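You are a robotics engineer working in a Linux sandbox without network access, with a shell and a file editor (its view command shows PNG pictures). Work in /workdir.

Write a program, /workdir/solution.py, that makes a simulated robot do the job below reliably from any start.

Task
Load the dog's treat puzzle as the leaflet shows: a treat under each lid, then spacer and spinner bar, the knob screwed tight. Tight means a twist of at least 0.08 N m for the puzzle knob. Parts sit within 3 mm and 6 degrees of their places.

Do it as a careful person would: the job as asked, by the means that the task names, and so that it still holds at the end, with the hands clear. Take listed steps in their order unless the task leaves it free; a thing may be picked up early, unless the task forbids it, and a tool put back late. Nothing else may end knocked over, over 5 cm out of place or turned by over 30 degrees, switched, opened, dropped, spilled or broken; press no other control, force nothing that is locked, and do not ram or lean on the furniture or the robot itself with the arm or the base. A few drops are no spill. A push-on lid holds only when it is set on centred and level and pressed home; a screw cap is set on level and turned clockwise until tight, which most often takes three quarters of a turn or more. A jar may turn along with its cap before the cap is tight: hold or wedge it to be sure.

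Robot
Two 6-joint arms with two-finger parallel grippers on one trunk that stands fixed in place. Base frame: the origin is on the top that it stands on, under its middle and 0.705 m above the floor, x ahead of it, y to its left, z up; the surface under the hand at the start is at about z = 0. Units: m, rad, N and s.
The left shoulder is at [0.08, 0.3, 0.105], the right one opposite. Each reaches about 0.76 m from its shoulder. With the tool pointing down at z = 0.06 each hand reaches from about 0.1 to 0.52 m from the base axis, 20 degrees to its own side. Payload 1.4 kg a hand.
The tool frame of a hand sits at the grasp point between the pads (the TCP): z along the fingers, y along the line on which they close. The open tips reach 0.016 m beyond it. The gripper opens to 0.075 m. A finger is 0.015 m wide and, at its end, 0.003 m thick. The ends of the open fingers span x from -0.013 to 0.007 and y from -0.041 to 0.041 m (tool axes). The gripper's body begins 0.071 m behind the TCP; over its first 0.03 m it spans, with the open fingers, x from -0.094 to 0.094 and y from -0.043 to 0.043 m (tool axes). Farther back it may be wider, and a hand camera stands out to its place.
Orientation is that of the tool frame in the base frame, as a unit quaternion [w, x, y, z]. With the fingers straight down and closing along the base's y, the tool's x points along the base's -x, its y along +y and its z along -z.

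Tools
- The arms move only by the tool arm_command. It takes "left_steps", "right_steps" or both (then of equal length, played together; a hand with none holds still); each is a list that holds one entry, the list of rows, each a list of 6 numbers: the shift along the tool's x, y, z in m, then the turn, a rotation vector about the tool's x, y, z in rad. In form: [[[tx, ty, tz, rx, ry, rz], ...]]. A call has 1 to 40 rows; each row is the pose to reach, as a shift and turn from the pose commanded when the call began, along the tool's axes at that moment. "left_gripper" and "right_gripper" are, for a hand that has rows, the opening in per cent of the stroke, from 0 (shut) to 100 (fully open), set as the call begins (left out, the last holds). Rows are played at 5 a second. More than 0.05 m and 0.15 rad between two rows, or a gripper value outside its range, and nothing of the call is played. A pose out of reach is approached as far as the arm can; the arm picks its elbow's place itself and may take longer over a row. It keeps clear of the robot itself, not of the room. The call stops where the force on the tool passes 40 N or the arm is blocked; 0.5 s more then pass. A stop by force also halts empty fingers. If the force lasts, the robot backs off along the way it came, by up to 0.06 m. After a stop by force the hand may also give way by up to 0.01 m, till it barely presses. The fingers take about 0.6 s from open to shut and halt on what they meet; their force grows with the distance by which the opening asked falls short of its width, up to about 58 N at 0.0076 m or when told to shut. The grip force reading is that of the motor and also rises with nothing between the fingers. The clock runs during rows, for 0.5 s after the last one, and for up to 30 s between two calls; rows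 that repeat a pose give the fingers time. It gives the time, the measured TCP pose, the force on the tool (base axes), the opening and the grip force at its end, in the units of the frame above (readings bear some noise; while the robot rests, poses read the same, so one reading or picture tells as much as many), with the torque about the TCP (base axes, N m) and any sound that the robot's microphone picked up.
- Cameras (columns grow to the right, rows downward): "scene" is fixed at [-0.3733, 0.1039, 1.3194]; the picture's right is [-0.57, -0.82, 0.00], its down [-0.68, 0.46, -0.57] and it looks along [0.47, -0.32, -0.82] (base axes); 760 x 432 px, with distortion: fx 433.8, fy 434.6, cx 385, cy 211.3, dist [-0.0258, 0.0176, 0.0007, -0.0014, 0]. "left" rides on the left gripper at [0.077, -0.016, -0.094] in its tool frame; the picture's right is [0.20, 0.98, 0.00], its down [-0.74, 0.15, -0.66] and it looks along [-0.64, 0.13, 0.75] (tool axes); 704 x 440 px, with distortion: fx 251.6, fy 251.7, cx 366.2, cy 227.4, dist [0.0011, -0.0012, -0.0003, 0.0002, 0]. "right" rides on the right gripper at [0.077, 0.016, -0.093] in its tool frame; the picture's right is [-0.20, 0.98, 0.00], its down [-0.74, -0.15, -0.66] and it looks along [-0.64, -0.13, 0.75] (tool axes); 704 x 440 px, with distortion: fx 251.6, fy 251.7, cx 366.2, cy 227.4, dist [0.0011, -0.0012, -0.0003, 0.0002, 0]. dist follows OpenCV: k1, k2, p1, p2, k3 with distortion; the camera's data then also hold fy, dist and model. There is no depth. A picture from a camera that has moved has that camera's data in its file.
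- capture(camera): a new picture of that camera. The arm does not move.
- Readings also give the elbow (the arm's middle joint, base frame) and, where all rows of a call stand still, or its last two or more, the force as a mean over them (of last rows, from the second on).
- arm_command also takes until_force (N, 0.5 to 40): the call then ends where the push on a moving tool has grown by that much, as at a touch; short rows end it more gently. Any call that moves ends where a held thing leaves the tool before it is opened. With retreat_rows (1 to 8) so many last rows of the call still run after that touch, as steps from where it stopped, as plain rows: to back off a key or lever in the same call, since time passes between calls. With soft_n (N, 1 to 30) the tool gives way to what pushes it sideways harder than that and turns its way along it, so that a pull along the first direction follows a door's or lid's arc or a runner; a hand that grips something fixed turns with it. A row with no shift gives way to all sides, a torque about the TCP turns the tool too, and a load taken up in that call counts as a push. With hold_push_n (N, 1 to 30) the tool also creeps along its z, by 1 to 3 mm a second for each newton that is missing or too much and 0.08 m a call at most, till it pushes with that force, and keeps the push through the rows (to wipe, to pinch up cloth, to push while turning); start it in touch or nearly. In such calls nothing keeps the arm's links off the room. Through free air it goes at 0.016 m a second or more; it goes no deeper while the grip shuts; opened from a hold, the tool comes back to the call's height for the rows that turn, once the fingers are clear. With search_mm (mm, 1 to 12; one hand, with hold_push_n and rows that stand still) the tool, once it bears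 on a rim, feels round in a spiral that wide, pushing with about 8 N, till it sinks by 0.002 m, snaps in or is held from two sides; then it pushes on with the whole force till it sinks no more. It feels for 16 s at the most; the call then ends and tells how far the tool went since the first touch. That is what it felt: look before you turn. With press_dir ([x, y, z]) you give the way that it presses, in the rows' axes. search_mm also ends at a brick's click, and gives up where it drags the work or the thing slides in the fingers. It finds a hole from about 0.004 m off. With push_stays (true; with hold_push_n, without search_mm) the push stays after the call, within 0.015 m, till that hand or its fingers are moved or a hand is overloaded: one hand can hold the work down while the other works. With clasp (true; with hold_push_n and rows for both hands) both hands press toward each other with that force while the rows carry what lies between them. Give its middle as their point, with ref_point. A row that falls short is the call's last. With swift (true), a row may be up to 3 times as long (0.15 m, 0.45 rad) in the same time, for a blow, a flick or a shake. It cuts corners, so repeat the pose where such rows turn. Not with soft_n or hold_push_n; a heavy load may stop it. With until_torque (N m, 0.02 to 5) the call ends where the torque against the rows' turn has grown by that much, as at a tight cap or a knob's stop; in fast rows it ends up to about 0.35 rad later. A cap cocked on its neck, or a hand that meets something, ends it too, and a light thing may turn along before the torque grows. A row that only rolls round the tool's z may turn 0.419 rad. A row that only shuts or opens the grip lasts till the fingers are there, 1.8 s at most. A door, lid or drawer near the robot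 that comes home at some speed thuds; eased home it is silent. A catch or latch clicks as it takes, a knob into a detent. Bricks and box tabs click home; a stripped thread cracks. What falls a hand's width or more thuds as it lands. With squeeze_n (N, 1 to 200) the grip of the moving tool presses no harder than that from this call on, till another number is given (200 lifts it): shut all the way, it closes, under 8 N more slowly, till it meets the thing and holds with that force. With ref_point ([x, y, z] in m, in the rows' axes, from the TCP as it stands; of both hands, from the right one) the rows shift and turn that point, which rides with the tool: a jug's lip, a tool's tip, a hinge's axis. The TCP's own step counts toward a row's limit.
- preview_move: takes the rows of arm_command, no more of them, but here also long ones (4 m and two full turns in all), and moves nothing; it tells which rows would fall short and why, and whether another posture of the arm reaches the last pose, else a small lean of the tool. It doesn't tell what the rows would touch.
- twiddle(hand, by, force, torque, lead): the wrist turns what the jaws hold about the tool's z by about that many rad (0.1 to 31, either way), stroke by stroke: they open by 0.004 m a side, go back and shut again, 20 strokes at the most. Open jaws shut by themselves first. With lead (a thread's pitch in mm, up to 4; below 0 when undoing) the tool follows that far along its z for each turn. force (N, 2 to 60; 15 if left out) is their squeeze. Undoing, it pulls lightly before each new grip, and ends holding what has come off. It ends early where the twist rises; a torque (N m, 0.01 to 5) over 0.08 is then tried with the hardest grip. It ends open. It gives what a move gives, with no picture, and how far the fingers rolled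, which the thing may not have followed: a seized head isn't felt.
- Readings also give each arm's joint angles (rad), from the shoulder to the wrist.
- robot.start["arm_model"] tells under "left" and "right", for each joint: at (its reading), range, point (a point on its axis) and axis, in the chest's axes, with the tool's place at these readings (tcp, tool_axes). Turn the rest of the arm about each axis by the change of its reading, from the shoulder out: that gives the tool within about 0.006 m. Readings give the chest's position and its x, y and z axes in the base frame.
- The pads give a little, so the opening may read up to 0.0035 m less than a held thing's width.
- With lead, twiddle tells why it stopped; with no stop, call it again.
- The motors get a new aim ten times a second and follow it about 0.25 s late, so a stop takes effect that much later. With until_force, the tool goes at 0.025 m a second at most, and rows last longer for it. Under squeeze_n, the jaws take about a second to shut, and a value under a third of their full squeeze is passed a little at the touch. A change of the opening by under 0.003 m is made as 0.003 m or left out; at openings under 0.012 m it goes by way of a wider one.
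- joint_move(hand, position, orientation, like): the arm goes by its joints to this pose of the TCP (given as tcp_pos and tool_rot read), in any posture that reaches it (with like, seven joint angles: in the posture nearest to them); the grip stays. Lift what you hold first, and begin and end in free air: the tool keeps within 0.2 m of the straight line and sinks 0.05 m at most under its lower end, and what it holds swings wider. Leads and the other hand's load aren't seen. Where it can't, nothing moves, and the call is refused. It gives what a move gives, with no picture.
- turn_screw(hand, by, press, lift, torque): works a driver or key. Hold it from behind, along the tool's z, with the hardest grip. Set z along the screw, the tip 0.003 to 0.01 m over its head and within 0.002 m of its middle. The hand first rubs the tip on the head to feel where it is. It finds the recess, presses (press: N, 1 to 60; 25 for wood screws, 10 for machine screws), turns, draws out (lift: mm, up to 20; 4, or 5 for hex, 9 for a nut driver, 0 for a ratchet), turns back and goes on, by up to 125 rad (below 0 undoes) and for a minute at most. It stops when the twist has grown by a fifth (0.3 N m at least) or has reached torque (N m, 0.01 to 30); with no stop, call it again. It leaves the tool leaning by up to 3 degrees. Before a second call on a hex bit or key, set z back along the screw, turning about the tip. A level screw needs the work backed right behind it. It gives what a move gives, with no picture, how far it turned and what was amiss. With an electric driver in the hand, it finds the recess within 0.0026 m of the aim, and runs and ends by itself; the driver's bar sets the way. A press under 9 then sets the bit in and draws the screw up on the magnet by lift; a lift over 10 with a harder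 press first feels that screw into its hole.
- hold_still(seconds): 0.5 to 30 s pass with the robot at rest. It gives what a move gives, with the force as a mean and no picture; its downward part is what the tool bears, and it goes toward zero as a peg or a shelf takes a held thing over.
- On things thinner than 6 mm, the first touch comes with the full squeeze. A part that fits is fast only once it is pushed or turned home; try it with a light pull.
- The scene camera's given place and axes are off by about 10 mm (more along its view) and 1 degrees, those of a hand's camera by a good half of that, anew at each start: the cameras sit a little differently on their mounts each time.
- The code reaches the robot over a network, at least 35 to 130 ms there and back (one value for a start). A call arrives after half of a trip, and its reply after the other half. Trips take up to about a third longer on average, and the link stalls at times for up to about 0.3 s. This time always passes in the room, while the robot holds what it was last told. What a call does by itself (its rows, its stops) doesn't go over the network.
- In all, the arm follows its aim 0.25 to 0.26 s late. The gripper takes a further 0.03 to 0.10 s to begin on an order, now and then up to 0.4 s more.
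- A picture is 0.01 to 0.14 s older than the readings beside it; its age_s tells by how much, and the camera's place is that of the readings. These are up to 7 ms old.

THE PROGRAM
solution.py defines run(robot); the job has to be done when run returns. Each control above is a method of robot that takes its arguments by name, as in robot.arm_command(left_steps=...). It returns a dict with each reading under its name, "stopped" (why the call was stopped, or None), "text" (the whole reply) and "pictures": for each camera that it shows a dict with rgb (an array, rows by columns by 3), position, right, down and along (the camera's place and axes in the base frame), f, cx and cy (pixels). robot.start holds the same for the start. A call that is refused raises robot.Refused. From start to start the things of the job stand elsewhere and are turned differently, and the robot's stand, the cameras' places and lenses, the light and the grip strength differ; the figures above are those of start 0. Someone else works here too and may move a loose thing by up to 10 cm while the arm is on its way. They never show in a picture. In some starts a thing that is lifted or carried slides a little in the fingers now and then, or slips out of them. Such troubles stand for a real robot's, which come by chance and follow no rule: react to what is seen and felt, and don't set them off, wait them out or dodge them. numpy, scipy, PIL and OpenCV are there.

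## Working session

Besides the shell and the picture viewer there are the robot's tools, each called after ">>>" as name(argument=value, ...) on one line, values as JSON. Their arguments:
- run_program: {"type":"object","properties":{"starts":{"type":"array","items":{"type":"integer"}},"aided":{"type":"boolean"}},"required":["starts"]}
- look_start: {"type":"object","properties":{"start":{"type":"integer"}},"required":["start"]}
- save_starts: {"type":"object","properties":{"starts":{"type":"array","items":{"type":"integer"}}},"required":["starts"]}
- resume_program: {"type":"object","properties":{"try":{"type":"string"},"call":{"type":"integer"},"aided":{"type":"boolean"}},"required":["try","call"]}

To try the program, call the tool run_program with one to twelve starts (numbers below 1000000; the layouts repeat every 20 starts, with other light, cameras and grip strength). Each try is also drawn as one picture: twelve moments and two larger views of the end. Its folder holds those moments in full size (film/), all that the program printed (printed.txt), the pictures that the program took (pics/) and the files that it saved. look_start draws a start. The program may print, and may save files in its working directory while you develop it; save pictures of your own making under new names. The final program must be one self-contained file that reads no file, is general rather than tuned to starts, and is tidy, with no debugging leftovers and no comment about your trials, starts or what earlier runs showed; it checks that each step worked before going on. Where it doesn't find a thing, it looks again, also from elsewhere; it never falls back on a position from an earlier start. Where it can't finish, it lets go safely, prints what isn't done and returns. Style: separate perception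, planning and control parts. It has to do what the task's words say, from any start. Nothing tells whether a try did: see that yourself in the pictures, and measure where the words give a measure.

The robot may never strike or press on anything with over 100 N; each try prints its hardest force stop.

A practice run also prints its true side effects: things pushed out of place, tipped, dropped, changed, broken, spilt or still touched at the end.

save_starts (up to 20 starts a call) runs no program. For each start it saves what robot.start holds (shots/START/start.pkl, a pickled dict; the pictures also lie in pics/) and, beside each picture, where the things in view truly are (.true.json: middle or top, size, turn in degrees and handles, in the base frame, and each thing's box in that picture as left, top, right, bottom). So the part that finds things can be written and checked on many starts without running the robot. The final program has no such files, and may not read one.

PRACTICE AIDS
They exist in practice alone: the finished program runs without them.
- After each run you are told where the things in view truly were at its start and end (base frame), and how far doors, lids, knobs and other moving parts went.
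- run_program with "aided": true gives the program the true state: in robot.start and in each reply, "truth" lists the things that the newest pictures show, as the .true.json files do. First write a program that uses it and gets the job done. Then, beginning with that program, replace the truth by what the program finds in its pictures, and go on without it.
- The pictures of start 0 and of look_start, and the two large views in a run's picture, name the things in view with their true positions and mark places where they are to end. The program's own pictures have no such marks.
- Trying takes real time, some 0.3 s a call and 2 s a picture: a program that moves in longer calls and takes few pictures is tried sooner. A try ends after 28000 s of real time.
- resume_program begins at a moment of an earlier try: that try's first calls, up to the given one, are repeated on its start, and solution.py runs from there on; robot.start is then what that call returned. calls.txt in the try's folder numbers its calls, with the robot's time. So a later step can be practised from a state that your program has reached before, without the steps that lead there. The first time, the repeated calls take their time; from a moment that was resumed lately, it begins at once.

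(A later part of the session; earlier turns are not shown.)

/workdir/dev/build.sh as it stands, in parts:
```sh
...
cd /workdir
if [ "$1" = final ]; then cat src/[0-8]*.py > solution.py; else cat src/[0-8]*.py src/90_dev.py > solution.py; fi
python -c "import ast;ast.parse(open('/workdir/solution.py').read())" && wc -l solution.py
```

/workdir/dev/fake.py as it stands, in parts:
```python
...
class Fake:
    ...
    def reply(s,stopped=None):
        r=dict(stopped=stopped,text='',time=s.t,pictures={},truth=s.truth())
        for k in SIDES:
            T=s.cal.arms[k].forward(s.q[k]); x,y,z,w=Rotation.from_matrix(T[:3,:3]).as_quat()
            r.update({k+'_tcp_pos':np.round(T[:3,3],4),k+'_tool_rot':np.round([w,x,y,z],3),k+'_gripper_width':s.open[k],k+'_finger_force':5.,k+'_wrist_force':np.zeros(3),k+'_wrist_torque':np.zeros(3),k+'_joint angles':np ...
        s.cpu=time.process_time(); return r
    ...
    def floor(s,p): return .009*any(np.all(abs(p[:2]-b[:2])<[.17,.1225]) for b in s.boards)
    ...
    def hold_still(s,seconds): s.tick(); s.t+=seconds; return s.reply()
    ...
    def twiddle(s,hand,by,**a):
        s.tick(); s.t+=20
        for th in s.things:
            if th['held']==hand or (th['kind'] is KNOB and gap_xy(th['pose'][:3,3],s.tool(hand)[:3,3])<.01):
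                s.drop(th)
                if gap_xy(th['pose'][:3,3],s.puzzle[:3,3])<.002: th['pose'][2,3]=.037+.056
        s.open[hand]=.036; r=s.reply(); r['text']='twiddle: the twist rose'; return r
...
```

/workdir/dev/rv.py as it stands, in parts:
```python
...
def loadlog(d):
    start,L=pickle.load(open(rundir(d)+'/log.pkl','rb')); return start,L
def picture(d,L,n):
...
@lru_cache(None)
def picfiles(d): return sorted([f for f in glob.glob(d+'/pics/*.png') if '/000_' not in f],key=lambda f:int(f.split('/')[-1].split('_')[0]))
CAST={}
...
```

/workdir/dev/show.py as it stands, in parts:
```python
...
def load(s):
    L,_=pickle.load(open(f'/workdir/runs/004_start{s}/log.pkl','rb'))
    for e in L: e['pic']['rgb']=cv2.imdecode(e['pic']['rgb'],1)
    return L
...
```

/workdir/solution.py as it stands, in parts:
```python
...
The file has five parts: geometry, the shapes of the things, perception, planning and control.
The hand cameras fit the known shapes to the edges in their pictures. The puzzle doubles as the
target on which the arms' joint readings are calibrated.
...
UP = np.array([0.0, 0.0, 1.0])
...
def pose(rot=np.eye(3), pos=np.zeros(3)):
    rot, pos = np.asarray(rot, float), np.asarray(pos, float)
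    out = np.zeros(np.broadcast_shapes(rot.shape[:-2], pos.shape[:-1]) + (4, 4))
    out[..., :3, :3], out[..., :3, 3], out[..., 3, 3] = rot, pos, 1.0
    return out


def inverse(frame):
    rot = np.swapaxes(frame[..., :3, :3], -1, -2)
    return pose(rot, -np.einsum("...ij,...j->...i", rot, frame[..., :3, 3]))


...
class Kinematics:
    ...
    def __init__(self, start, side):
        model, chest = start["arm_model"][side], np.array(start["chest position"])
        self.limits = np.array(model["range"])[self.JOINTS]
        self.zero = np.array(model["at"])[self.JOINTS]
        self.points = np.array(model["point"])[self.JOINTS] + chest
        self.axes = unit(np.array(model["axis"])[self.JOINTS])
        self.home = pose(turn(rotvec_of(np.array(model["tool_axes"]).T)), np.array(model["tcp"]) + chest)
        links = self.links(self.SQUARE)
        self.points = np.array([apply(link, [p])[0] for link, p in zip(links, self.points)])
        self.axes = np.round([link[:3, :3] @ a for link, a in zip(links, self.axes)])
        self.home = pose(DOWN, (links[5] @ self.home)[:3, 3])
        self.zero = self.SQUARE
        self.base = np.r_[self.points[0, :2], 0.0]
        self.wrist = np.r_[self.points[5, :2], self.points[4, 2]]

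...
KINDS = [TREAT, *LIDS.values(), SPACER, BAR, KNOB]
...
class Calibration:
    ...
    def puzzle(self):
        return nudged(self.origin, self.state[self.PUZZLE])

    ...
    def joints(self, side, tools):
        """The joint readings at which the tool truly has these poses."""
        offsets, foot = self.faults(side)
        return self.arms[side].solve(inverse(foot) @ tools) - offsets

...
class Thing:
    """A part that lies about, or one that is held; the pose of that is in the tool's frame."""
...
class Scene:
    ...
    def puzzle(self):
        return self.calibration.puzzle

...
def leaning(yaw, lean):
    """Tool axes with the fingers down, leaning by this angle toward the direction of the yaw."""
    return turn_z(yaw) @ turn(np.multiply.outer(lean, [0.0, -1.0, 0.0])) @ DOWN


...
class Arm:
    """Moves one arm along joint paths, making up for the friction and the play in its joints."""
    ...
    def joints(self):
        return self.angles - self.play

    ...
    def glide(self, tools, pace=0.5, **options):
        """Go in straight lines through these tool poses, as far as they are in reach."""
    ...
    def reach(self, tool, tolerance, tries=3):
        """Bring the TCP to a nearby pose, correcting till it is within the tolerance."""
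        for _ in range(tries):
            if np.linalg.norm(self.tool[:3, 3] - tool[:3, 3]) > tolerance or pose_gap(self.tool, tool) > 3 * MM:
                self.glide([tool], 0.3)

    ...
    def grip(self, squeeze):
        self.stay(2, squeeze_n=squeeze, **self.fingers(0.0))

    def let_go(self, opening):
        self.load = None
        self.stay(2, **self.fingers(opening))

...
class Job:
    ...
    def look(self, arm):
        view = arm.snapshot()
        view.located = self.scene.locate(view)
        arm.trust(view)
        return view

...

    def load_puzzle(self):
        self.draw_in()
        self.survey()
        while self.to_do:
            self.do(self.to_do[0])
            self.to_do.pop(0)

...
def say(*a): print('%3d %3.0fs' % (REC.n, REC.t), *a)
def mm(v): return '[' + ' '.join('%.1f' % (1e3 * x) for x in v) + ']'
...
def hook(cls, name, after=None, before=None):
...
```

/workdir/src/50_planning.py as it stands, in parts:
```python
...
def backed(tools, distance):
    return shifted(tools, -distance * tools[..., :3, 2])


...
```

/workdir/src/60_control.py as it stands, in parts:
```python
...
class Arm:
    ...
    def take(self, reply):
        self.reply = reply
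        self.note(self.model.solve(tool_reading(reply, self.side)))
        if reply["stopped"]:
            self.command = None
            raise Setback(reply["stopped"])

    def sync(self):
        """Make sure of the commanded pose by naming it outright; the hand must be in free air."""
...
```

View /workdir/view/a.png

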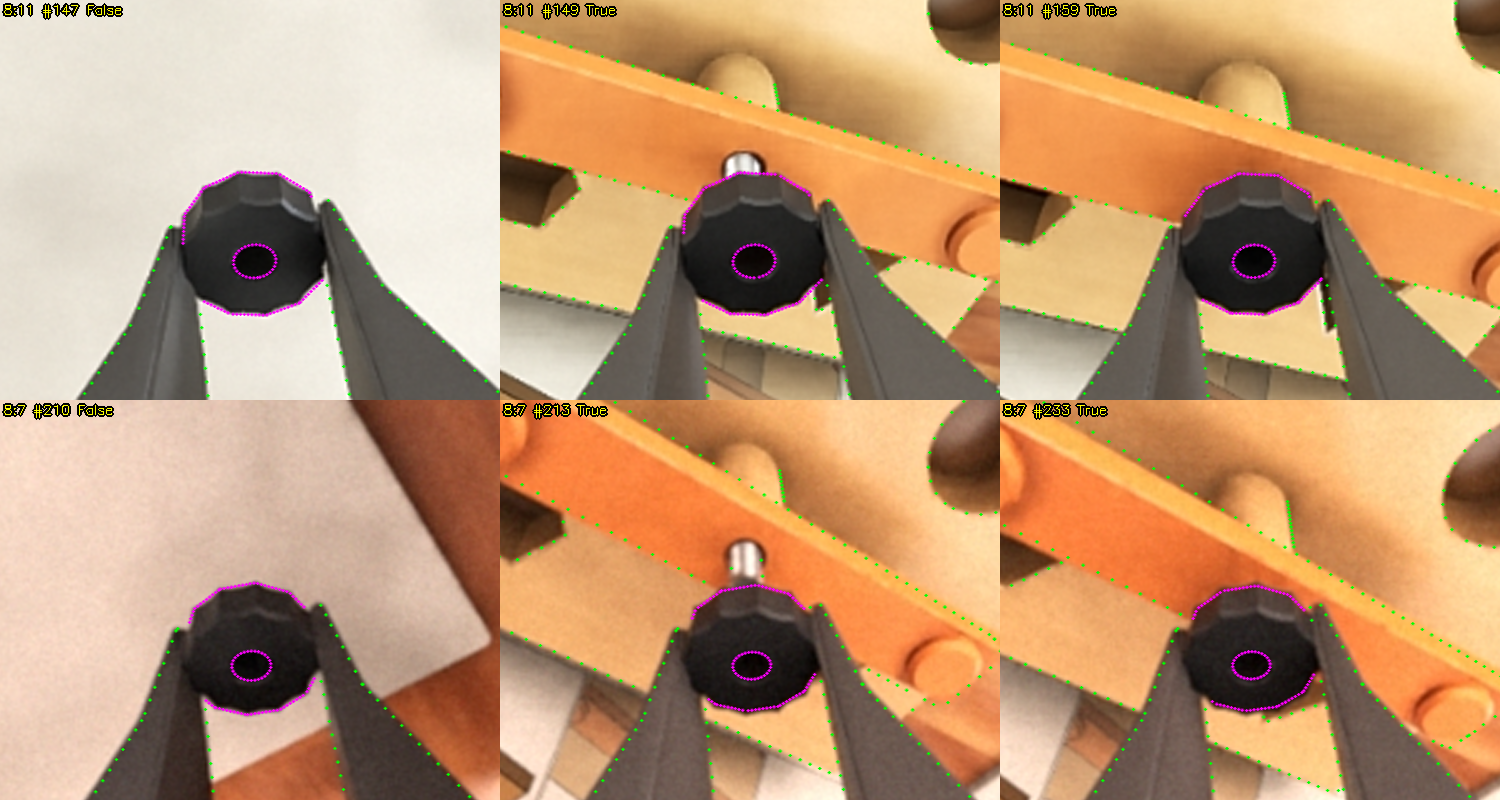

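```bash
cd /workdir && cat > dev/resume.py <<'E'
"""resume.py RUN:START N experiment.py -> solution.py that goes on from call N with the job's state as it was then"""
import sys,pickle,glob,base64,zlib,types,os,io,contextlib,numpy as np,cv2
run,N,exp=sys.argv[1],int(sys.argv[2]),sys.argv[3]
d='/workdir/runs/%03d_start%s'%(int(run.split(':')[0]),run.split(':')[1]); cache='/tmp/state_%s_%d.pkl'%(run.replace(':','_'),N)
class Stop(BaseException): pass
if not os.path.exists(cache):
    start,L=pickle.load(open(d+'/log.pkl','rb')); calls=[e for e in L if e['ev'] in('call','refused')]
    pics=sorted([f for f in glob.glob(d+'/pics/*.png') if '/000_' not in f],key=lambda f:int(f.split('/')[-1].split('_')[0]))
    bare=pickle.loads(pickle.dumps(start))
    for c,p in start['pictures'].items(): p['rgb']=cv2.imread(d+'/pics/000_%s.png'%c)[...,::-1].copy()
    class Replay:
        class Refused(Exception): pass
        def __init__(s): s.start,s.n,s.k=start,0,0
        def __getattr__(s,name):
            def call(**a):
                if s.n>=N: raise Stop
                e=calls[s.n]; s.n+=1; assert e['name']==name,(s.n,name,e['name'])
                if e['ev']=='refused': raise s.Refused(e['why'])
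                r=dict(e['reply']); r['pictures']={c:dict(p) for c,p in r['pictures'].items()}
                for p in r['pictures'].values(): p['rgb']=cv2.imread(pics[s.k])[...,::-1].copy(); s.k+=1
                return r
            return call
    m=types.ModuleType('old'); sys.modules['old']=m; exec(compile(open(d+'/solution.py').read(),'old','exec'),m.__dict__)
    jobs=[]; m.hook(m.Job,'load_puzzle',before=jobs.append); tools={}
    send=m.Arm.send
    def spy(arm,*a,**k): tools[arm.side]=(arm.command,arm.angles,arm.play); r=send(arm,*a,**k); tools.pop(arm.side); return r
    m.Arm.send=spy
    try:
        with contextlib.redirect_stdout(io.StringIO()) as out: m.run(Replay())
    except Stop: pass
    print(out.getvalue()[-400:]); job=jobs[0]; sc=job.scene; c=sc.calibration
    for side,(cmd,ang,play) in tools.items(): job.arms[side].command,job.arms[side].angles,job.arms[side].play=cmd,ang,play
    for side,arm in job.arms.items():
        for e in calls[:N][::-1]:
            if e['ev']=='call' and (side+'_steps' in e['args'] or e['args'].get('hand')==side): break
        assert arm.command is not None or e['name']=='twiddle' or print('no command',side) is None
    S=dict(start=bare,cal=(c.state,c.spread,c.origin),stage=sc.stage,fitted=[(k.name,p) for k,p in sc.fitted],missing={k.name:v for k,v in sc.missing.items()},busy=job.busy and job.busy.side,
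      votes=sc.floor.votes.astype(np.float16),things=[(t.kind.name,t.pose,t.spread,t.sighting,t.evidence) for t in sc.candidates],
      arms={s:dict({k:getattr(a,k) for k in('angles','command','leads','play','trim','cast')},reply={k:v for k,v in a.reply.items() if k not in('pictures','truth','arm_model')},load=a.load and (a.load.kind.name,a.load.pose,a.load.spread)) for s,a in job.arms.items()})
    pickle.dump(S,open(cache,'wb'))
src=''.join(open(f).read() for f in sorted(glob.glob('/workdir/src/[0-9]*.py')))
src+='''

import base64,zlib
STATE=pickle.loads(zlib.decompress(base64.b64decode(%r)))
def _run(robot):
    S=STATE; robot.start=S['start']; robot.n=%d; job=Job(robot); sc=job.scene; c=sc.calibration; K={k.name:k for k in KINDS}
    c.state,c.spread,c.origin=S['cal']; sc.stage=S['stage']; sc.fitted=[(K[k],p) for k,p in S['fitted']]; sc.missing={K[k]:v for k,v in S['missing'].items()}
    sc.floor.votes=S['votes'].astype(float); sc.candidates=[Thing(K[k],*r) for k,*r in S['things']]; job.busy=job.arms.get(S['busy'])
    for s,a in S['arms'].items():
        job.arms[s].__dict__.update(a); job.arms[s].load=a['load'] and Thing(K[a['load'][0]],*a['load'][1:])
    experiment(job,job.busy,robot)
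'''%(base64.b64encode(zlib.compress(open(cache,'rb').read())),N)+open(exp).read()
compile(src,'solution','exec'); open('/workdir/solution.py','w').write(src); print('written',len(src))
E
mkdir -p exp; cat > exp/e1.py <<'E'
def tr(arm, tag):
    r = arm.reply; T = {t['name']: t for t in r.get('truth', [])}; k, b = T.get('puzzle knob'), T.get('spinner bar')
    P = inverse(JOB.scene.puzzle) @ arm.tool
    say(tag, 'j6 %.2f' % arm.angles[5], 'tool', mm(P[:3, 3]), 'w %.1f' % (arm.opening * 1e3), 'F', r[arm.side + '_wrist_force'], 'T', r[arm.side + '_wrist_torque'], k and (k['centre'], k['yaw'], k['tilt']), b and b['yaw'], r.get('sound', ''))
def experiment(job, arm, robot):
    global JOB; JOB = job
    axis = job.scene.puzzle[:3, 3]; tr(arm, 'start'); arm.load = None
    def at(j6, z):
        tools = pose(leaning(np.radians(np.arange(-180, 180, 1.0)), 0.0), axis + z * UP)
        q = job.scene.calibration.joints(arm.side, tools)
        return tools[np.nanargmin(np.abs(q[:, 5] - j6))]
    z = (inverse(job.scene.puzzle) @ arm.tool)[2, 3]
    j = arm.angles[5]
    for stroke in range(9):
        marks = np.linspace(j, 1.6, 4)
        for a, b in zip(marks, marks[1:]):
            arm.glide([at((a + b) / 2, z - 0.002), at(b, z - 0.002)], 1.0, touching=True); tr(arm, ' turn')
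        k = [t for t in arm.reply['truth'] if t['name'] == 'puzzle knob'][0]
        z = k['centre'][2] - 0.037 + 0.013
        arm.let_go(0.045); tr(arm, 'open')
        j = -1.6
        arm.glide([at(0.8, z), at(0, z), at(-0.8, z), at(j, z)], 1.0); arm.reach(at(j, z), 0.001, 1); tr(arm, 'back')
        if stroke in (0, 8): job.look(arm)
        arm.grip(8.0); tr(arm, 'grip')
E
python dev/resume.py 8:11 159 exp/e1.py
```

```text
 True loc 1 hand [-1.0 -0.3 15.3] puz [1.6 0.5 70.1] tilt [0.2] w 28.0 err [2.4 -1.1 -1.8] yaw - tilt 0/1
157 218s   load True loc 0 hand [-1.3 -0.4 15.6] puz [0.0 -0.3 71.3] tilt [0.2] w 28.0 err [2.9 -0.9 -2.6] yaw - tilt 0/1
158 220s   lowered to 6.0 of 1.8 F [4.4, 3.8, 3.9]
159 220s   load True loc 1 hand [-1.5 -0.3 15.9] puz [1.9 0.8 61.6] tilt [0.5] w 28.0 err [2.7 -0.7 -2.3] yaw - tilt 0/0

no command right
written 376266
```

```bash
cd /workdir && python - <<'E'
s=open('dev/resume.py').read()
s=s.replace("r=send(arm,*a,**k); tools.pop(arm.side); return r","r=send(arm,*a,**k); tools.pop(arm.side); last[arm.side]=arm.command; return r").replace("tools={}\n","tools={}; last={}\n")
s=s.replace("        assert arm.command is not None or e['name']=='twiddle' or print('no command',side) is None\n","        if arm.command is None and e['name']=='arm_command' and not e['reply']['stopped']: arm.command=last[side]\n")
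open('dev/resume.py','w').write(s)
E
rm /tmp/state_*; python dev/resume.py 8:11 159 exp/e1.py | tail -1
```

```text
written 376398
```

>>> resume_program(try="008_start11", call=159, aided=true)

```text
start 11: the program ran to its end; ended at 422 s after 75 calls; force stops 0; side effects: dp knob is still touched; picture: runs/009_start11/film.png
truly, at the start (base frame, m): round lid middle [0.396, 0.248, 0.027], turned -88.0 degrees; dog treat middle [0.294, -0.497, 0.018], turned -116.0 degrees; square lid middle [0.223, 0.354, 0.027], turned -116.0 degrees; dog treat middle [0.259, -0.472, 0.018], turned 85.0 degrees; triangular lid middle [0.19, 0.24, 0.023], turned -118.0 degrees; dog treat middle [0.303, -0.314, 0.018], turned -47.0 degrees; hexagonal lid middle [0.357, 0.37, 0.027], turned -91.0 degrees; dog treat middle [0.363, -0.24, 0.009], turned 85.0 degrees; wooden spacer middle [0.334, -0.414, 0.027], turned -76.0 degrees; spinner bar middle [0.53, 0.278, 0.017], turned -99.0 degrees; puzzle knob middle [0.523, -0.466, 0.017], turned -61.0 degrees; puzzle lid board middle [0.374, 0.302, 0.005], turned -88.0 degrees; dog treat board middle [0.374, -0.415, 0.005], turned -92.0 degrees; coffee pad middle [0.4, -0.625, 0.018], turned 0.0 degrees; coffee pad middle [0.4, -0.625, 0.006], turned 0.0 degrees; coffee mill middle [0.29, -0.72, 0.083], turned -90.0 degrees
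truly, at the end (base frame, m): round lid middle [0.396, 0.248, 0.027], turned -88.0 degrees; square lid middle [0.223, 0.354, 0.027], turned -116.0 degrees; triangular lid middle [0.19, 0.24, 0.023], turned -118.0 degrees; dog treat middle [0.303, -0.314, 0.018], turned -47.0 degrees; hexagonal lid middle [0.357, 0.37, 0.027], turned -91.0 degrees; dog treat middle [0.363, -0.24, 0.009], turned 85.0 degrees; wooden spacer middle [0.317, -0.06, 0.055], turned 6.0 degrees; spinner bar middle [0.317, -0.059, 0.081], turned -90.0 degrees; puzzle knob middle [0.317, -0.06, 0.095], turned 128.0 degrees; treat puzzle middle [0.317, -0.06, 0.049], turned -90.0 degrees; puzzle leaflet middle [0.537, -0.06, 0.133], turned -90.0 degrees; puzzle lid board middle [0.374, 0.302, 0.005], turned -88.0 degrees; dog treat board middle [0.374, -0.415, 0.005], turned -92.0 degrees
truly, parts that move: coffee mill crank turns from 0 (shut) to 360 (open) degrees: 0 at the start, 0 to 0 on the way, 0 at the end; coffee mill drawer slides from 0 (shut) to 75 (open) mm: 0 at the start, 0 to 0 on the way, 0 at the end
 28.3 f 12.0
221 397s grip j6 -1.60 tool [0.1 -0.6 70.1] w 28.3 F [-2.3, -2.5, -1.0] T [0.06, -0.04, 0.02] ([0.317, -0.06, 0.095], -35.0, 0) -90.0 
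222 401s  turn j6 -0.53 tool [-0.9 0.0 70.0] w 28.3 F [2.6, 1.6, 0.4] T [-0.05, 0.09, 0.06] ([0.317, -0.06, 0.095], -99.0, 0) -90.0 
223 404s  turn j6 0.53 tool [-1.6 0.1 69.4] w 28.3 F [-2.7, -2.5, 0.6] T [0.05, -0.1, 0.05] ([0.317, -0.06, 0.095], -167.0, 0) -90.0 
224 407s  turn j6 1.60 tool [-0.3 -0.0 69.2] w 28.3 F [-0.7, -0.4, 0.1] T [0.04, -0.11, 0.03] ([0.317, -0.06, 0.095], 128.0, 0) -90.0 
225 409s open j6 1.60 tool [-0.3 -0.0 69.2] w 45.1 F [0.5, 0.0, 0.3] T [0.0, 0.05, 0.07] ([0.317, -0.06, 0.095], 128.0, 0) -90.0 
227 416s back j6 -1.60 tool [-0.1 -0.5 70.4] w 45.1 F [1.1, 0.4, 0.5] T [0.0, 0.02, 0.01] ([0.317, -0.06, 0.095], 128.0, 0) -90.0 
234 422s   grip w 28.3 f 11.5
234 422s grip j6 -1.60 tool [0.3 -0.6 70.7] w 28.3 F [-0.2, 0.5, 0.0] T [-0.06, -0.02, 0.0] ([0.317, -0.06, 0.095], 128.0, 0) -90.0 
234 422s END compute 1 s
```

```bash
cd /workdir; grep -v '  grip w' runs/009_start11/printed.txt | cut -c1-150 | sed 's/\[0.317, -0.06, //' | head -70
```

```text
159   0s start j6 0.17 tool [0.0 0.1 77.4] w 28.0 F [4.4, 3.8, 3.9] T [-0.11, 0.07, -0.01] None None 
160 222s  turn j6 0.65 tool [0.8 -0.0 77.5] w 28.0 F [1.6, 1.3, 1.2] T [-0.04, 0.04, 0.03] (0.1], -36.0, 0) -90.0 
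161 225s  turn j6 1.12 tool [0.2 -0.1 77.6] w 28.0 F [1.7, -0.3, 1.7] T [0.0, -0.05, 0.05] (0.1], -64.0, 0) -90.0 
162 227s  turn j6 1.60 tool [0.2 -0.6 77.1] w 28.0 F [-2.5, -1.2, -0.3] T [-0.19, 0.09, 0.0] (0.1], -93.0, 0) -90.0 
163 228s open j6 1.60 tool [0.1 -0.3 77.2] w 45.1 F [-0.6, -1.0, -0.1] T [0.0, -0.03, 0.01] (0.1], -93.0, 0) -90.0 
165 236s back j6 -1.61 tool [-0.2 -0.1 75.2] w 45.1 F [1.8, 1.1, 0.6] T [-0.03, 0.01, 0.03] (0.1], -93.0, 0) -90.0 
167 239s grip j6 -1.61 tool [-0.8 0.6 74.3] w 28.3 F [0.8, 2.1, 0.7] T [-0.04, 0.03, 0.01] (0.1], -93.0, 0) -90.0 
168 242s  turn j6 -0.53 tool [-0.2 1.7 74.1] w 28.3 F [-0.2, 1.3, -0.2] T [-0.11, -0.03, 0.02] (0.1], -158.0, 0) -90.0 
169 246s  turn j6 0.53 tool [0.5 0.6 73.6] w 28.3 F [1.9, 1.7, 2.2] T [0.02, 0.0, 0.07] (0.1], 134.0, 0) -90.0 
170 249s  turn j6 1.60 tool [0.8 -1.3 73.3] w 28.3 F [2.7, 0.9, 2.5] T [0.0, -0.05, 0.04] (0.099], 69.0, 0) -90.0 
171 250s open j6 1.61 tool [0.7 -1.1 73.3] w 45.1 F [0.4, -1.3, -0.4] T [0.01, 0.02, 0.05] (0.099], 69.0, 0) -90.0 
174 259s back j6 -1.60 tool [-0.1 -1.0 74.8] w 45.1 F [-2.6, -2.1, -2.3] T [0.05, -0.1, 0.04] (0.099], 69.0, 0) -90.0 
175 262s grip j6 -1.60 tool [-0.1 -0.8 74.9] w 29.0 F [0.7, -0.2, 0.3] T [0.0, 0.0, 0.01] (0.099], 69.0, 0) -90.0 
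176 265s  turn j6 -0.54 tool [-0.7 0.4 75.2] w 29.0 F [-1.4, -0.7, 0.4] T [-0.1, -0.03, 0.02] (0.099], 5.0, 0) -90.0 
177 269s  turn j6 0.53 tool [-0.7 0.2 74.8] w 29.0 F [1.6, 1.8, 1.0] T [-0.01, -0.11, 0.0] (0.099], -64.0, 0) -90.0 
178 272s  turn j6 1.60 tool [-0.1 -0.1 74.4] w 29.0 F [3.3, 1.4, 2.8] T [-0.03, 0.06, 0.09] (0.099], -128.0, 0) -90.0 
179 273s open j6 1.60 tool [-0.3 -0.0 74.3] w 44.8 F [-0.1, 0.5, 0.4] T [0.0, 0.0, 0.01] (0.099], -128.0, 0) -90.0 
181 281s back j6 -1.60 tool [-0.7 -0.6 74.7] w 44.8 F [2.3, 5.1, 2.4] T [-0.07, 0.06, -0.08] (0.099], -128.0, 0) -90.0 
182 284s grip j6 -1.60 tool [-0.9 0.2 74.4] w 28.7 F [-1.0, -0.8, 0.3] T [0.02, -0.04, 0.01] (0.099], -128.0, 0) -90.0 
183 287s  turn j6 -0.53 tool [-0.6 1.0 74.6] w 28.7 F [-1.6, -1.2, -0.3] T [-0.05, 0.03, 0.02] (0.098], 167.0, 0) -90.0 
184 291s  turn j6 0.53 tool [0.2 0.6 74.0] w 28.7 F [-3.4, -2.5, 0.5] T [-0.02, -0.05, 0.07] (0.098], 99.0, 0) -90.0 
185 294s  turn j6 1.60 tool [0.4 -1.4 73.6] w 28.7 F [0.4, -0.5, 0.5] T [-0.08, -0.02, -0.01] (0.098], 34.0, 0) -90.0 
186 295s open j6 1.60 tool [0.4 -1.4 73.6] w 44.4 F [-0.2, 0.7, 0.6] T [-0.05, -0.05, 0.01] (0.098], 34.0, 0) -90.0 
188 303s back j6 -1.60 tool [0.0 -0.4 73.1] w 44.4 F [2.2, 2.2, 1.1] T [-0.04, 0.02, 0.01] (0.098], 34.0, 0) -90.0 
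189 306s grip j6 -1.60 tool [0.0 -0.3 72.9] w 28.7 F [1.5, 1.3, 2.2] T [-0.15, 0.13, -0.04] (0.098], 35.0, 0) -90.0 
190 309s  turn j6 -0.54 tool [-1.0 0.5 72.5] w 28.7 F [-0.7, -0.1, 0.1] T [-0.09, 0.12, 0.01] (0.098], -29.0, 0) -90.0 
191 313s  turn j6 0.53 tool [-1.1 0.8 71.8] w 28.7 F [-3.6, -3.7, 0.4] T [0.15, -0.09, 0.03] (0.098], -97.0, 0) -90.0 
192 316s  turn j6 1.60 tool [-0.0 -0.3 71.6] w 28.7 F [1.5, -0.2, -0.1] T [0.06, -0.07, -0.01] (0.097], -161.0, 0) -90.0 
193 317s open j6 1.60 tool [-0.1 -0.4 71.6] w 44.4 F [0.7, -0.3, 0.0] T [-0.01, -0.02, 0.09] (0.097], -161.0, 0) -90.0 
196 326s back j6 -1.60 tool [-0.7 -0.7 72.5] w 44.4 F [1.8, 0.9, 1.1] T [-0.04, 0.05, 0.01] (0.097], -161.0, 0) -90.0 
197 329s grip j6 -1.60 tool [-0.4 -0.4 72.5] w 28.7 F [-0.4, -0.9, -0.5] T [0.04, -0.04, 0.0] (0.097], -161.0, 0) -90.0 
198 332s  turn j6 -0.54 tool [-0.9 0.1 72.3] w 28.7 F [-1.6, -1.6, -0.8] T [-0.08, -0.03, 0.08] (0.097], 133.0, 0) -90.0 
199 336s  turn j6 0.52 tool [-0.9 0.3 71.7] w 28.7 F [1.5, 1.8, 1.7] T [-0.02, -0.01, 0.04] (0.097], 65.0, 0) -90.0 
200 339s  turn j6 1.61 tool [0.3 -0.4 71.5] w 28.7 F [0.7, 0.7, -0.7] T [0.05, 0.0, -0.06] (0.097], 0.0, 0) -90.0 
201 340s open j6 1.61 tool [-0.1 0.1 71.5] w 44.4 F [-1.9, -2.6, -0.9] T [-0.01, 0.03, 0.02] (0.097], 0.0, 0) -90.0 
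204 349s back j6 -1.60 tool [1.3 0.5 74.0] w 44.4 F [2.7, 3.1, 1.7] T [-0.04, 0.04, -0.03] (0.097], 0.0, 0) -90.0 
205 351s grip j6 -1.60 tool [0.2 -0.2 74.2] w 28.3 F [-0.2, -0.3, 0.4] T [0.0, 0.05, 0.0] (0.097], 0.0, 0) -90.0 
206 355s  turn j6 -0.53 tool [-1.0 0.1 73.8] w 28.3 F [-2.0, -2.1, 0.2] T [0.07, -0.04, -0.04] (0.096], -65.0, 0) -90.0 
207 358s  turn j6 0.53 tool [-1.5 0.8 73.7] w 28.3 F [0.5, 0.3, 2.4] T [-0.04, 0.04, 0.02] (0.096], -133.0, 0) -90.0 
208 362s  turn j6 1.60 tool [0.6 -0.9 73.3] w 28.3 F [-3.1, -2.4, 0.1] T [0.01, -0.07, 0.01] (0.096], 162.0, 0) -90.0 
209 363s open j6 1.60 tool [0.6 -0.9 73.3] w 45.5 F [-0.3, -0.1, 0.1] T [0.05, -0.01, -0.02] (0.096], 162.0, 0) -90.0 
212 372s back j6 -1.60 tool [-0.4 -0.4 71.0] w 45.5 F [-3.0, -4.2, -2.5] T [0.05, -0.06, 0.05] (0.096], 162.0, 0) -90.0 
213 374s grip j6 -1.60 tool [-0.4 -0.4 71.0] w 29.0 F [-0.1, -0.5, 0.6] T [-0.03, 0.03, -0.04] (0.096], 162.0, 0) -90.0 
214 378s  turn j6 -0.54 tool [-0.8 0.3 70.9] w 29.0 F [0.5, 0.6, 1.2] T [-0.09, 0.11, 0.07] (0.096], 98.0, 0) -90.0 
215 381s  turn j6 0.53 tool [-1.1 0.1 70.6] w 29.0 F [-5.9, -4.4, 0.1] T [0.02, -0.08, 0.04] (0.095], 30.0, 0) -90.0 
216 384s  turn j6 1.60 tool [-0.1 -1.0 69.9] w 29.0 F [-5.4, -3.6, 0.5] T [-0.07, -0.01, -0.01] (0.095], -35.0, 0) -90.0 
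217 386s open j6 1.60 tool [-0.0 -0.3 70.0] w 44.8 F [-0.4, -1.1, 0.1] T [-0.02, -0.03, -0.02] (0.095], -35.0, 0) -90.0 
220 395s back j6 -1.60 tool [-0.1 -1.1 69.7] w 44.8 F [2.5, 4.2, 1.3] T [-0.03, 0.05, -0.02] (0.095], -35.0, 0) -90.0 
221 397s grip j6 -1.60 tool [0.1 -0.6 70.1] w 28.3 F [-2.3, -2.5, -1.0] T [0.06, -0.04, 0.02] (0.095], -35.0, 0) -90.0 
222 401s  turn j6 -0.53 tool [-0.9 0.0 70.0] w 28.3 F [2.6, 1.6, 0.4] T [-0.05, 0.09, 0.06] (0.095], -99.0, 0) -90.0 
223 404s  turn j6 0.53 tool [-1.6 0.1 69.4] w 28.3 F [-2.7, -2.5, 0.6] T [0.05, -0.1, 0.05] (0.095], -167.0, 0) -90.0 
224 407s  turn j6 1.60 tool [-0.3 -0.0 69.2] w 28.3 F [-0.7, -0.4, 0.1] T [0.04, -0.11, 0.03] (0.095], 128.0, 0) -90.0 
225 409s open j6 1.60 tool [-0.3 -0.0 69.2] w 45.1 F [0.5, 0.0, 0.3] T [0.0, 0.05, 0.07] (0.095], 128.0, 0) -90.0 
227 416s back j6 -1.60 tool [-0.1 -0.5 70.4] w 45.1 F [1.1, 0.4, 0.5] T [0.0, 0.02, 0.01] (0.095], 128.0, 0) -90.0 
234 422s grip j6 -1.60 tool [0.3 -0.6 70.7] w 28.3 F [-0.2, 0.5, 0.0] T [-0.06, -0.02, 0.0] (0.095], 128.0, 0) -90.0 
234 422s END compute 1 s
                                                                                                                                                      
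```

```bash
cd /workdir && cat > exp/e2.py <<'E'
def tr(arm, tag):
    r = arm.reply; T = {t['name']: t for t in r.get('truth', [])}; k, b, p = T.get('puzzle knob'), T.get('spinner bar'), T.get('treat puzzle')
    P = inverse(JOB.scene.puzzle) @ arm.tool
    extra = [l for l in r['text'].split('\n') if not l.startswith(('left', 'right', 'chest', 'time'))]
    say(tag, 'j6 %.2f yaw %.0f' % (arm.angles[5], np.degrees(np.arctan2(P[1, 0], P[0, 0]))), mm(P[:3, 3]), 'w %.1f f %.0f' % (arm.opening * 1e3, r[arm.side + '_finger_force']), 'Tz', r[arm.side + '_wrist_torque'][2], k and (k['centre'][2], k['yaw']), b and b['yaw'], p and p['yaw'], extra)
def experiment(job, arm, robot):
    global JOB; JOB = job
    axis = job.scene.puzzle[:3, 3]; arm.load = None
    def at(j6, z):
        tools = pose(leaning(np.radians(np.arange(-180, 180, 0.25)), 0.0), axis + z * UP)
        q = job.scene.calibration.joints(arm.side, tools)
        return tools[np.nanargmin(np.abs(q[:, 5] - j6))]
    def go(j, z, pace=1.0, **o):
        try: arm.glide([at(x, z) for x in np.linspace(arm.angles[5], j, 5)[1:]], pace, touching=True, **o)
        except Setback: return True
    z = 0.0755
    for stroke in range(14):
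        stop = go(1.8, z - 0.001, until_torque=0.12); tr(arm, 'turn')
        if stop:
            for _ in range(3): arm.take(robot.hold_still(seconds=0.5)); tr(arm, ' still')
        k = [t for t in arm.reply['truth'] if t['name'] == 'puzzle knob'][0]; z = k['centre'][2] - 0.037 + 0.013
        arm.let_go(0.045)
        if stop and k['centre'][2] < 0.0945: break
        go(-1.8, z); arm.grip(8.0)
    tr(arm, 'open'); go(-0.5, z); job.look(arm); arm.grip(8.0); tr(arm, 'grip')
    for k in range(10):
        go(-0.5 + 0.06 * (k + 1), z); tr(arm, ' step')
    arm.let_go(0.045); tr(arm, 'open'); go(-0.5, z); arm.grip(8.0); tr(arm, 'grip')
    go(0.8, z, 0.4, until_torque=0.15); tr(arm, 'slow')
    arm.let_go(0.045); tr(arm, 'open'); go(0.0, z); job.look(arm)
    try: arm.take(robot.twiddle(hand=arm.side, by=1.0, force=10.0, torque=0.15, lead=1.25))
    except Setback: pass
    tr(arm, 'twiddle'); arm.command = None
    arm.let_go(0.05); arm.glide([backed(arm.tool, 0.02)], 0.4); arm.sync(); go(-0.5, z + 0.02); go(-0.5, z)
    for sq in (20.0, 58.0):
        arm.grip(sq); tr(arm, 'grip')
        for k in range(8):
            go(-0.5 + 0.08 * (k + 1), z); tr(arm, ' step')
        arm.let_go(0.045); tr(arm, 'open'); go(-0.5, z)
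    arm.glide([backed(arm.tool, 0.04)], 0.4); job.look(arm)
E
python dev/resume.py 8:11 159 exp/e2.py | tail -1
```

```text
written 377407
```

>>> resume_program(try="008_start11", call=159, aided=true)

```text
start 11: the program ran to its end; ended at 578 s after 116 calls; force stops 0; side effects: none; picture: runs/010_start11/film.png
truly, at the start (base frame, m): round lid middle [0.396, 0.248, 0.027], turned -88.0 degrees; dog treat middle [0.294, -0.497, 0.018], turned -116.0 degrees; square lid middle [0.223, 0.354, 0.027], turned -116.0 degrees; dog treat middle [0.259, -0.472, 0.018], turned 85.0 degrees; triangular lid middle [0.19, 0.24, 0.023], turned -118.0 degrees; dog treat middle [0.303, -0.314, 0.018], turned -47.0 degrees; hexagonal lid middle [0.357, 0.37, 0.027], turned -91.0 degrees; dog treat middle [0.363, -0.24, 0.009], turned 85.0 degrees; wooden spacer middle [0.334, -0.414, 0.027], turned -76.0 degrees; spinner bar middle [0.53, 0.278, 0.017], turned -99.0 degrees; puzzle knob middle [0.523, -0.466, 0.017], turned -61.0 degrees; puzzle lid board middle [0.374, 0.302, 0.005], turned -88.0 degrees; dog treat board middle [0.374, -0.415, 0.005], turned -92.0 degrees; coffee pad middle [0.4, -0.625, 0.018], turned 0.0 degrees; coffee pad middle [0.4, -0.625, 0.006], turned 0.0 degrees; coffee mill middle [0.29, -0.72, 0.083], turned -90.0 degrees
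truly, at the end (base frame, m): round lid middle [0.396, 0.248, 0.027], turned -88.0 degrees; square lid middle [0.223, 0.354, 0.027], turned -116.0 degrees; triangular lid middle [0.19, 0.24, 0.023], turned -118.0 degrees; dog treat middle [0.303, -0.314, 0.018], turned -47.0 degrees; hexagonal lid middle [0.357, 0.37, 0.027], turned -91.0 degrees; dog treat middle [0.363, -0.24, 0.009], turned 85.0 degrees; wooden spacer middle [0.318, -0.059, 0.055], turned -25.0 degrees; spinner bar middle [0.317, -0.058, 0.081], turned -118.0 degrees; puzzle knob middle [0.317, -0.059, 0.093], turned -36.0 degrees; treat puzzle middle [0.317, -0.059, 0.049], turned -121.0 degrees; puzzle lid board middle [0.374, 0.302, 0.005], turned -88.0 degrees; puzzle leaflet middle [0.559, -0.066, 0.133], turned -93.0 degrees; dog treat board middle [0.374, -0.415, 0.005], turned -92.0 degrees
 j6 -0.50 yaw -107 [0.1 -0.1 68.6] w 28.0 f 56 Tz -0.02 (0.093, -5.0) -90.0 -90.0 []
262 558s  step j6 -0.49 yaw -108 [0.4 0.4 68.5] w 28.0 f 55 Tz 0.58 (0.093, -5.0) -90.0 -90.0 []
263 560s  step j6 -0.42 yaw -112 [-0.5 2.8 68.5] w 28.0 f 56 Tz 0.8 (0.093, -9.0) -93.0 -93.0 []
264 562s  step j6 -0.36 yaw -116 [-0.7 3.2 68.6] w 28.0 f 56 Tz 0.93 (0.093, -12.0) -96.0 -97.0 []
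265 564s  step j6 -0.28 yaw -121 [0.5 4.0 68.6] w 28.0 f 56 Tz 0.95 (0.093, -17.0) -101.0 -102.0 []
266 565s  step j6 -0.21 yaw -126 [0.3 2.5 68.3] w 28.0 f 56 Tz 1.18 (0.093, -21.0) -104.0 -106.0 []
267 567s  step j6 -0.14 yaw -130 [0.2 2.3 68.5] w 28.0 f 56 Tz 1.08 (0.093, -26.0) -108.0 -110.0 []
268 569s  step j6 -0.05 yaw -136 [0.4 1.3 68.3] w 28.0 f 55 Tz 1.07 (0.093, -31.0) -113.0 -115.0 []
269 571s  step j6 0.04 yaw -142 [0.7 1.1 68.2] w 28.0 f 56 Tz 0.98 (0.093, -37.0) -118.0 -121.0 []
270 572s open j6 0.13 yaw -148 [1.2 1.1 68.3] w 45.1 f 0 Tz 0.06 (0.093, -36.0) -118.0 -121.0 []
275 578s END compute 1 s
```

```bash
cd /workdir; grep -v '  grip w' runs/010_start11/printed.txt | grep -v STOPPED | cut -c1-260 | sed 's/ -90.0 -90.0//; s/ \[\]//' | head -80
```

```text
160 227s turn j6 1.79 yaw 111 [1.1 -1.5 76.9] w 28.0 f 21 Tz 0.02 (0.1, -104.0)
166 251s turn j6 1.80 yaw 111 [0.3 -0.7 74.3] w 28.3 f 9 Tz 0.05 (0.099, 35.0)
172 274s turn j6 1.80 yaw 111 [0.7 -0.6 74.1] w 28.7 f 11 Tz 0.09 (0.098, 175.0)
178 298s turn j6 1.79 yaw 111 [0.9 -0.9 72.5] w 28.7 f 11 Tz 0.05 (0.098, -44.0)
184 321s turn j6 1.80 yaw 111 [1.0 -2.0 72.7] w 28.3 f 9 Tz -0.02 (0.097, 98.0)
190 346s turn j6 1.80 yaw 110 [1.0 -1.4 70.5] w 28.3 f 10 Tz -0.04 (0.096, -122.0)
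196 370s turn j6 1.80 yaw 111 [0.6 -1.1 70.5] w 28.7 f 6 Tz -0.04 (0.095, 18.0)
202 394s turn j6 1.80 yaw 111 [0.6 -0.7 68.8] w 28.3 f 10 Tz 0.01 (0.095, 158.0)
208 417s turn j6 1.80 yaw 111 [0.5 -0.6 68.8] w 28.3 f 5 Tz 0.04 (0.094, -59.0)
214 441s turn j6 1.80 yaw 111 [0.6 -0.3 68.7] w 28.3 f 9 Tz 0.06 (0.093, 80.0)
219 458s SETBACK stopped in row 13 (right hand): the torque grew by the amount asked; the commanded pose is now the measured one
219 458s turn j6 -0.48 yaw -108 [-0.2 1.0 68.6] w 28.7 f 12 Tz -0.11 (0.093, 0.0) ['stopped in row 13 (right hand): the torque grew by the amount asked; the commanded pose is now the measured one']
220 459s  still j6 -0.48 yaw -108 [-0.2 0.9 68.6] w 28.7 f 12 Tz -0.1 (0.093, 0.0)
221 460s  still j6 -0.48 yaw -108 [-0.2 0.9 68.6] w 28.7 f 12 Tz -0.06 (0.093, 0.0)
222 461s  still j6 -0.48 yaw -108 [-0.2 0.9 68.6] w 28.7 f 11 Tz -0.06 (0.093, 0.0)
223 462s open j6 -0.48 yaw -108 [-0.3 0.5 68.6] w 44.4 f 0 Tz -0.03 (0.093, 0.0)
226 466s grip j6 -0.50 yaw -107 [0.4 -0.2 66.7] w 28.7 f 10 Tz 0.02 (0.093, 0.0)
227 468s  step j6 -0.46 yaw -110 [0.5 0.1 67.2] w 28.7 f 10 Tz 0.18 (0.093, -2.0)
228 469s  step j6 -0.40 yaw -113 [0.5 -0.1 67.3] w 28.7 f 10 Tz 0.12 (0.093, -5.0)
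229 471s  step j6 -0.35 yaw -117 [0.2 -0.2 67.1] w 28.7 f 10 Tz 0.21 (0.093, -5.0)
230 472s  step j6 -0.28 yaw -121 [-0.1 -1.0 67.0] w 28.7 f 10 Tz 0.13 (0.093, -5.0)
231 474s  step j6 -0.22 yaw -125 [-0.8 -1.4 66.9] w 28.7 f 10 Tz 0.18 (0.093, -5.0)
232 476s  step j6 -0.17 yaw -129 [-0.4 -0.8 67.0] w 28.3 f 9 Tz 0.24 (0.093, -5.0)
233 477s  step j6 -0.10 yaw -133 [0.3 -0.7 66.9] w 28.3 f 8 Tz 0.15 (0.093, -5.0)
234 479s  step j6 -0.04 yaw -137 [-0.1 -0.4 66.9] w 28.3 f 8 Tz 0.26 (0.093, -5.0)
235 480s  step j6 0.02 yaw -141 [0.1 -0.4 66.9] w 28.3 f 8 Tz 0.11 (0.093, -5.0)
236 482s  step j6 0.08 yaw -145 [0.5 -0.7 67.0] w 28.3 f 8 Tz 0.12 (0.093, -5.0)
237 483s open j6 0.08 yaw -145 [0.5 -0.7 67.0] w 45.5 f 0 Tz 0.06 (0.093, -5.0)
239 488s grip j6 -0.51 yaw -107 [0.6 -0.5 68.0] w 28.3 f 10 Tz -0.01 (0.093, -5.0)
240 489s SETBACK stopped in row 3 (right hand): the torque grew by the amount asked; the commanded pose is now the measured one
240 489s slow j6 -0.48 yaw -108 [1.0 1.1 68.1] w 28.3 f 11 Tz -0.04 (0.093, -5.0) ['stopped in row 3 (right hand): the torque grew by the amount asked; the commanded pose is now the measured one']
241 490s open j6 -0.48 yaw -109 [0.9 0.6 68.1] w 45.5 f 0 Tz -0.02 (0.093, -5.0)
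244 526s twiddle time: 525.7 | left_tcp_pos: [0.2254, 0.3811, 0.171] | left_tool_rot: [0.155, -0.236, 0.959, 0.004] | left_wrist_force: [-0.1, -0.4, -0.3] | left_wrist_torque: [0.0, -0.01, 0.06] | left_gripper_width: 0.0745 | left_finger_force: 0.0 | left_join
244 526s SETBACK the force on the tool changed by as much as was asked; the commanded pose is now the measured one
244 526s twiddle j6 0.63 yaw -180 [-1.3 -1.4 92.2] w 74.9 f 0 Tz 0.0 (0.093, -4.0) ['stopped: the force on the tool changed by as much as was asked; the commanded pose is now the measured one', 'fingers rolled: 0.0', 'strokes: 1']
250 538s grip j6 -0.50 yaw -107 [0.1 -0.3 67.7] w 28.3 f 17 Tz 0.08 (0.093, -4.0)
251 540s  step j6 -0.46 yaw -110 [-0.3 0.0 67.9] w 28.3 f 16 Tz 0.4 (0.093, -5.0)
252 541s  step j6 -0.37 yaw -115 [-0.1 0.0 67.9] w 28.3 f 17 Tz 0.27 (0.093, -5.0)
253 543s  step j6 -0.28 yaw -121 [-0.7 -0.4 68.0] w 28.3 f 18 Tz 0.23 (0.093, -5.0)
254 544s  step j6 -0.20 yaw -126 [-1.0 -1.3 67.7] w 28.3 f 17 Tz 0.18 (0.093, -5.0)
255 546s  step j6 -0.13 yaw -131 [-0.1 -0.1 67.8] w 28.0 f 17 Tz 0.29 (0.093, -5.0)
256 548s  step j6 -0.06 yaw -136 [0.4 0.1 67.5] w 28.3 f 17 Tz 0.25 (0.093, -5.0)
257 550s  step j6 0.03 yaw -141 [0.1 0.1 67.5] w 28.3 f 18 Tz 0.3 (0.093, -5.0)
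258 552s  step j6 0.12 yaw -147 [0.9 0.6 67.5] w 28.3 f 17 Tz 0.11 (0.093, -5.0)
259 553s open j6 0.13 yaw -147 [0.6 0.4 67.7] w 45.1 f 0 Tz 0.11 (0.093, -5.0)
261 557s grip j6 -0.50 yaw -107 [0.1 -0.1 68.6] w 28.0 f 56 Tz -0.02 (0.093, -5.0)
262 558s  step j6 -0.49 yaw -108 [0.4 0.4 68.5] w 28.0 f 55 Tz 0.58 (0.093, -5.0)
263 560s  step j6 -0.42 yaw -112 [-0.5 2.8 68.5] w 28.0 f 56 Tz 0.8 (0.093, -9.0) -93.0 -93.0
264 562s  step j6 -0.36 yaw -116 [-0.7 3.2 68.6] w 28.0 f 56 Tz 0.93 (0.093, -12.0) -96.0 -97.0
265 564s  step j6 -0.28 yaw -121 [0.5 4.0 68.6] w 28.0 f 56 Tz 0.95 (0.093, -17.0) -101.0 -102.0
266 565s  step j6 -0.21 yaw -126 [0.3 2.5 68.3] w 28.0 f 56 Tz 1.18 (0.093, -21.0) -104.0 -106.0
267 567s  step j6 -0.14 yaw -130 [0.2 2.3 68.5] w 28.0 f 56 Tz 1.08 (0.093, -26.0) -108.0 -110.0
268 569s  step j6 -0.05 yaw -136 [0.4 1.3 68.3] w 28.0 f 55 Tz 1.07 (0.093, -31.0) -113.0 -115.0
269 571s  step j6 0.04 yaw -142 [0.7 1.1 68.2] w 28.0 f 56 Tz 0.98 (0.093, -37.0) -118.0 -121.0
270 572s open j6 0.13 yaw -148 [1.2 1.1 68.3] w 45.1 f 0 Tz 0.06 (0.093, -36.0) -118.0 -121.0
275 578s END compute 1 s
                                                                                                                                                                                                                                                                    
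```

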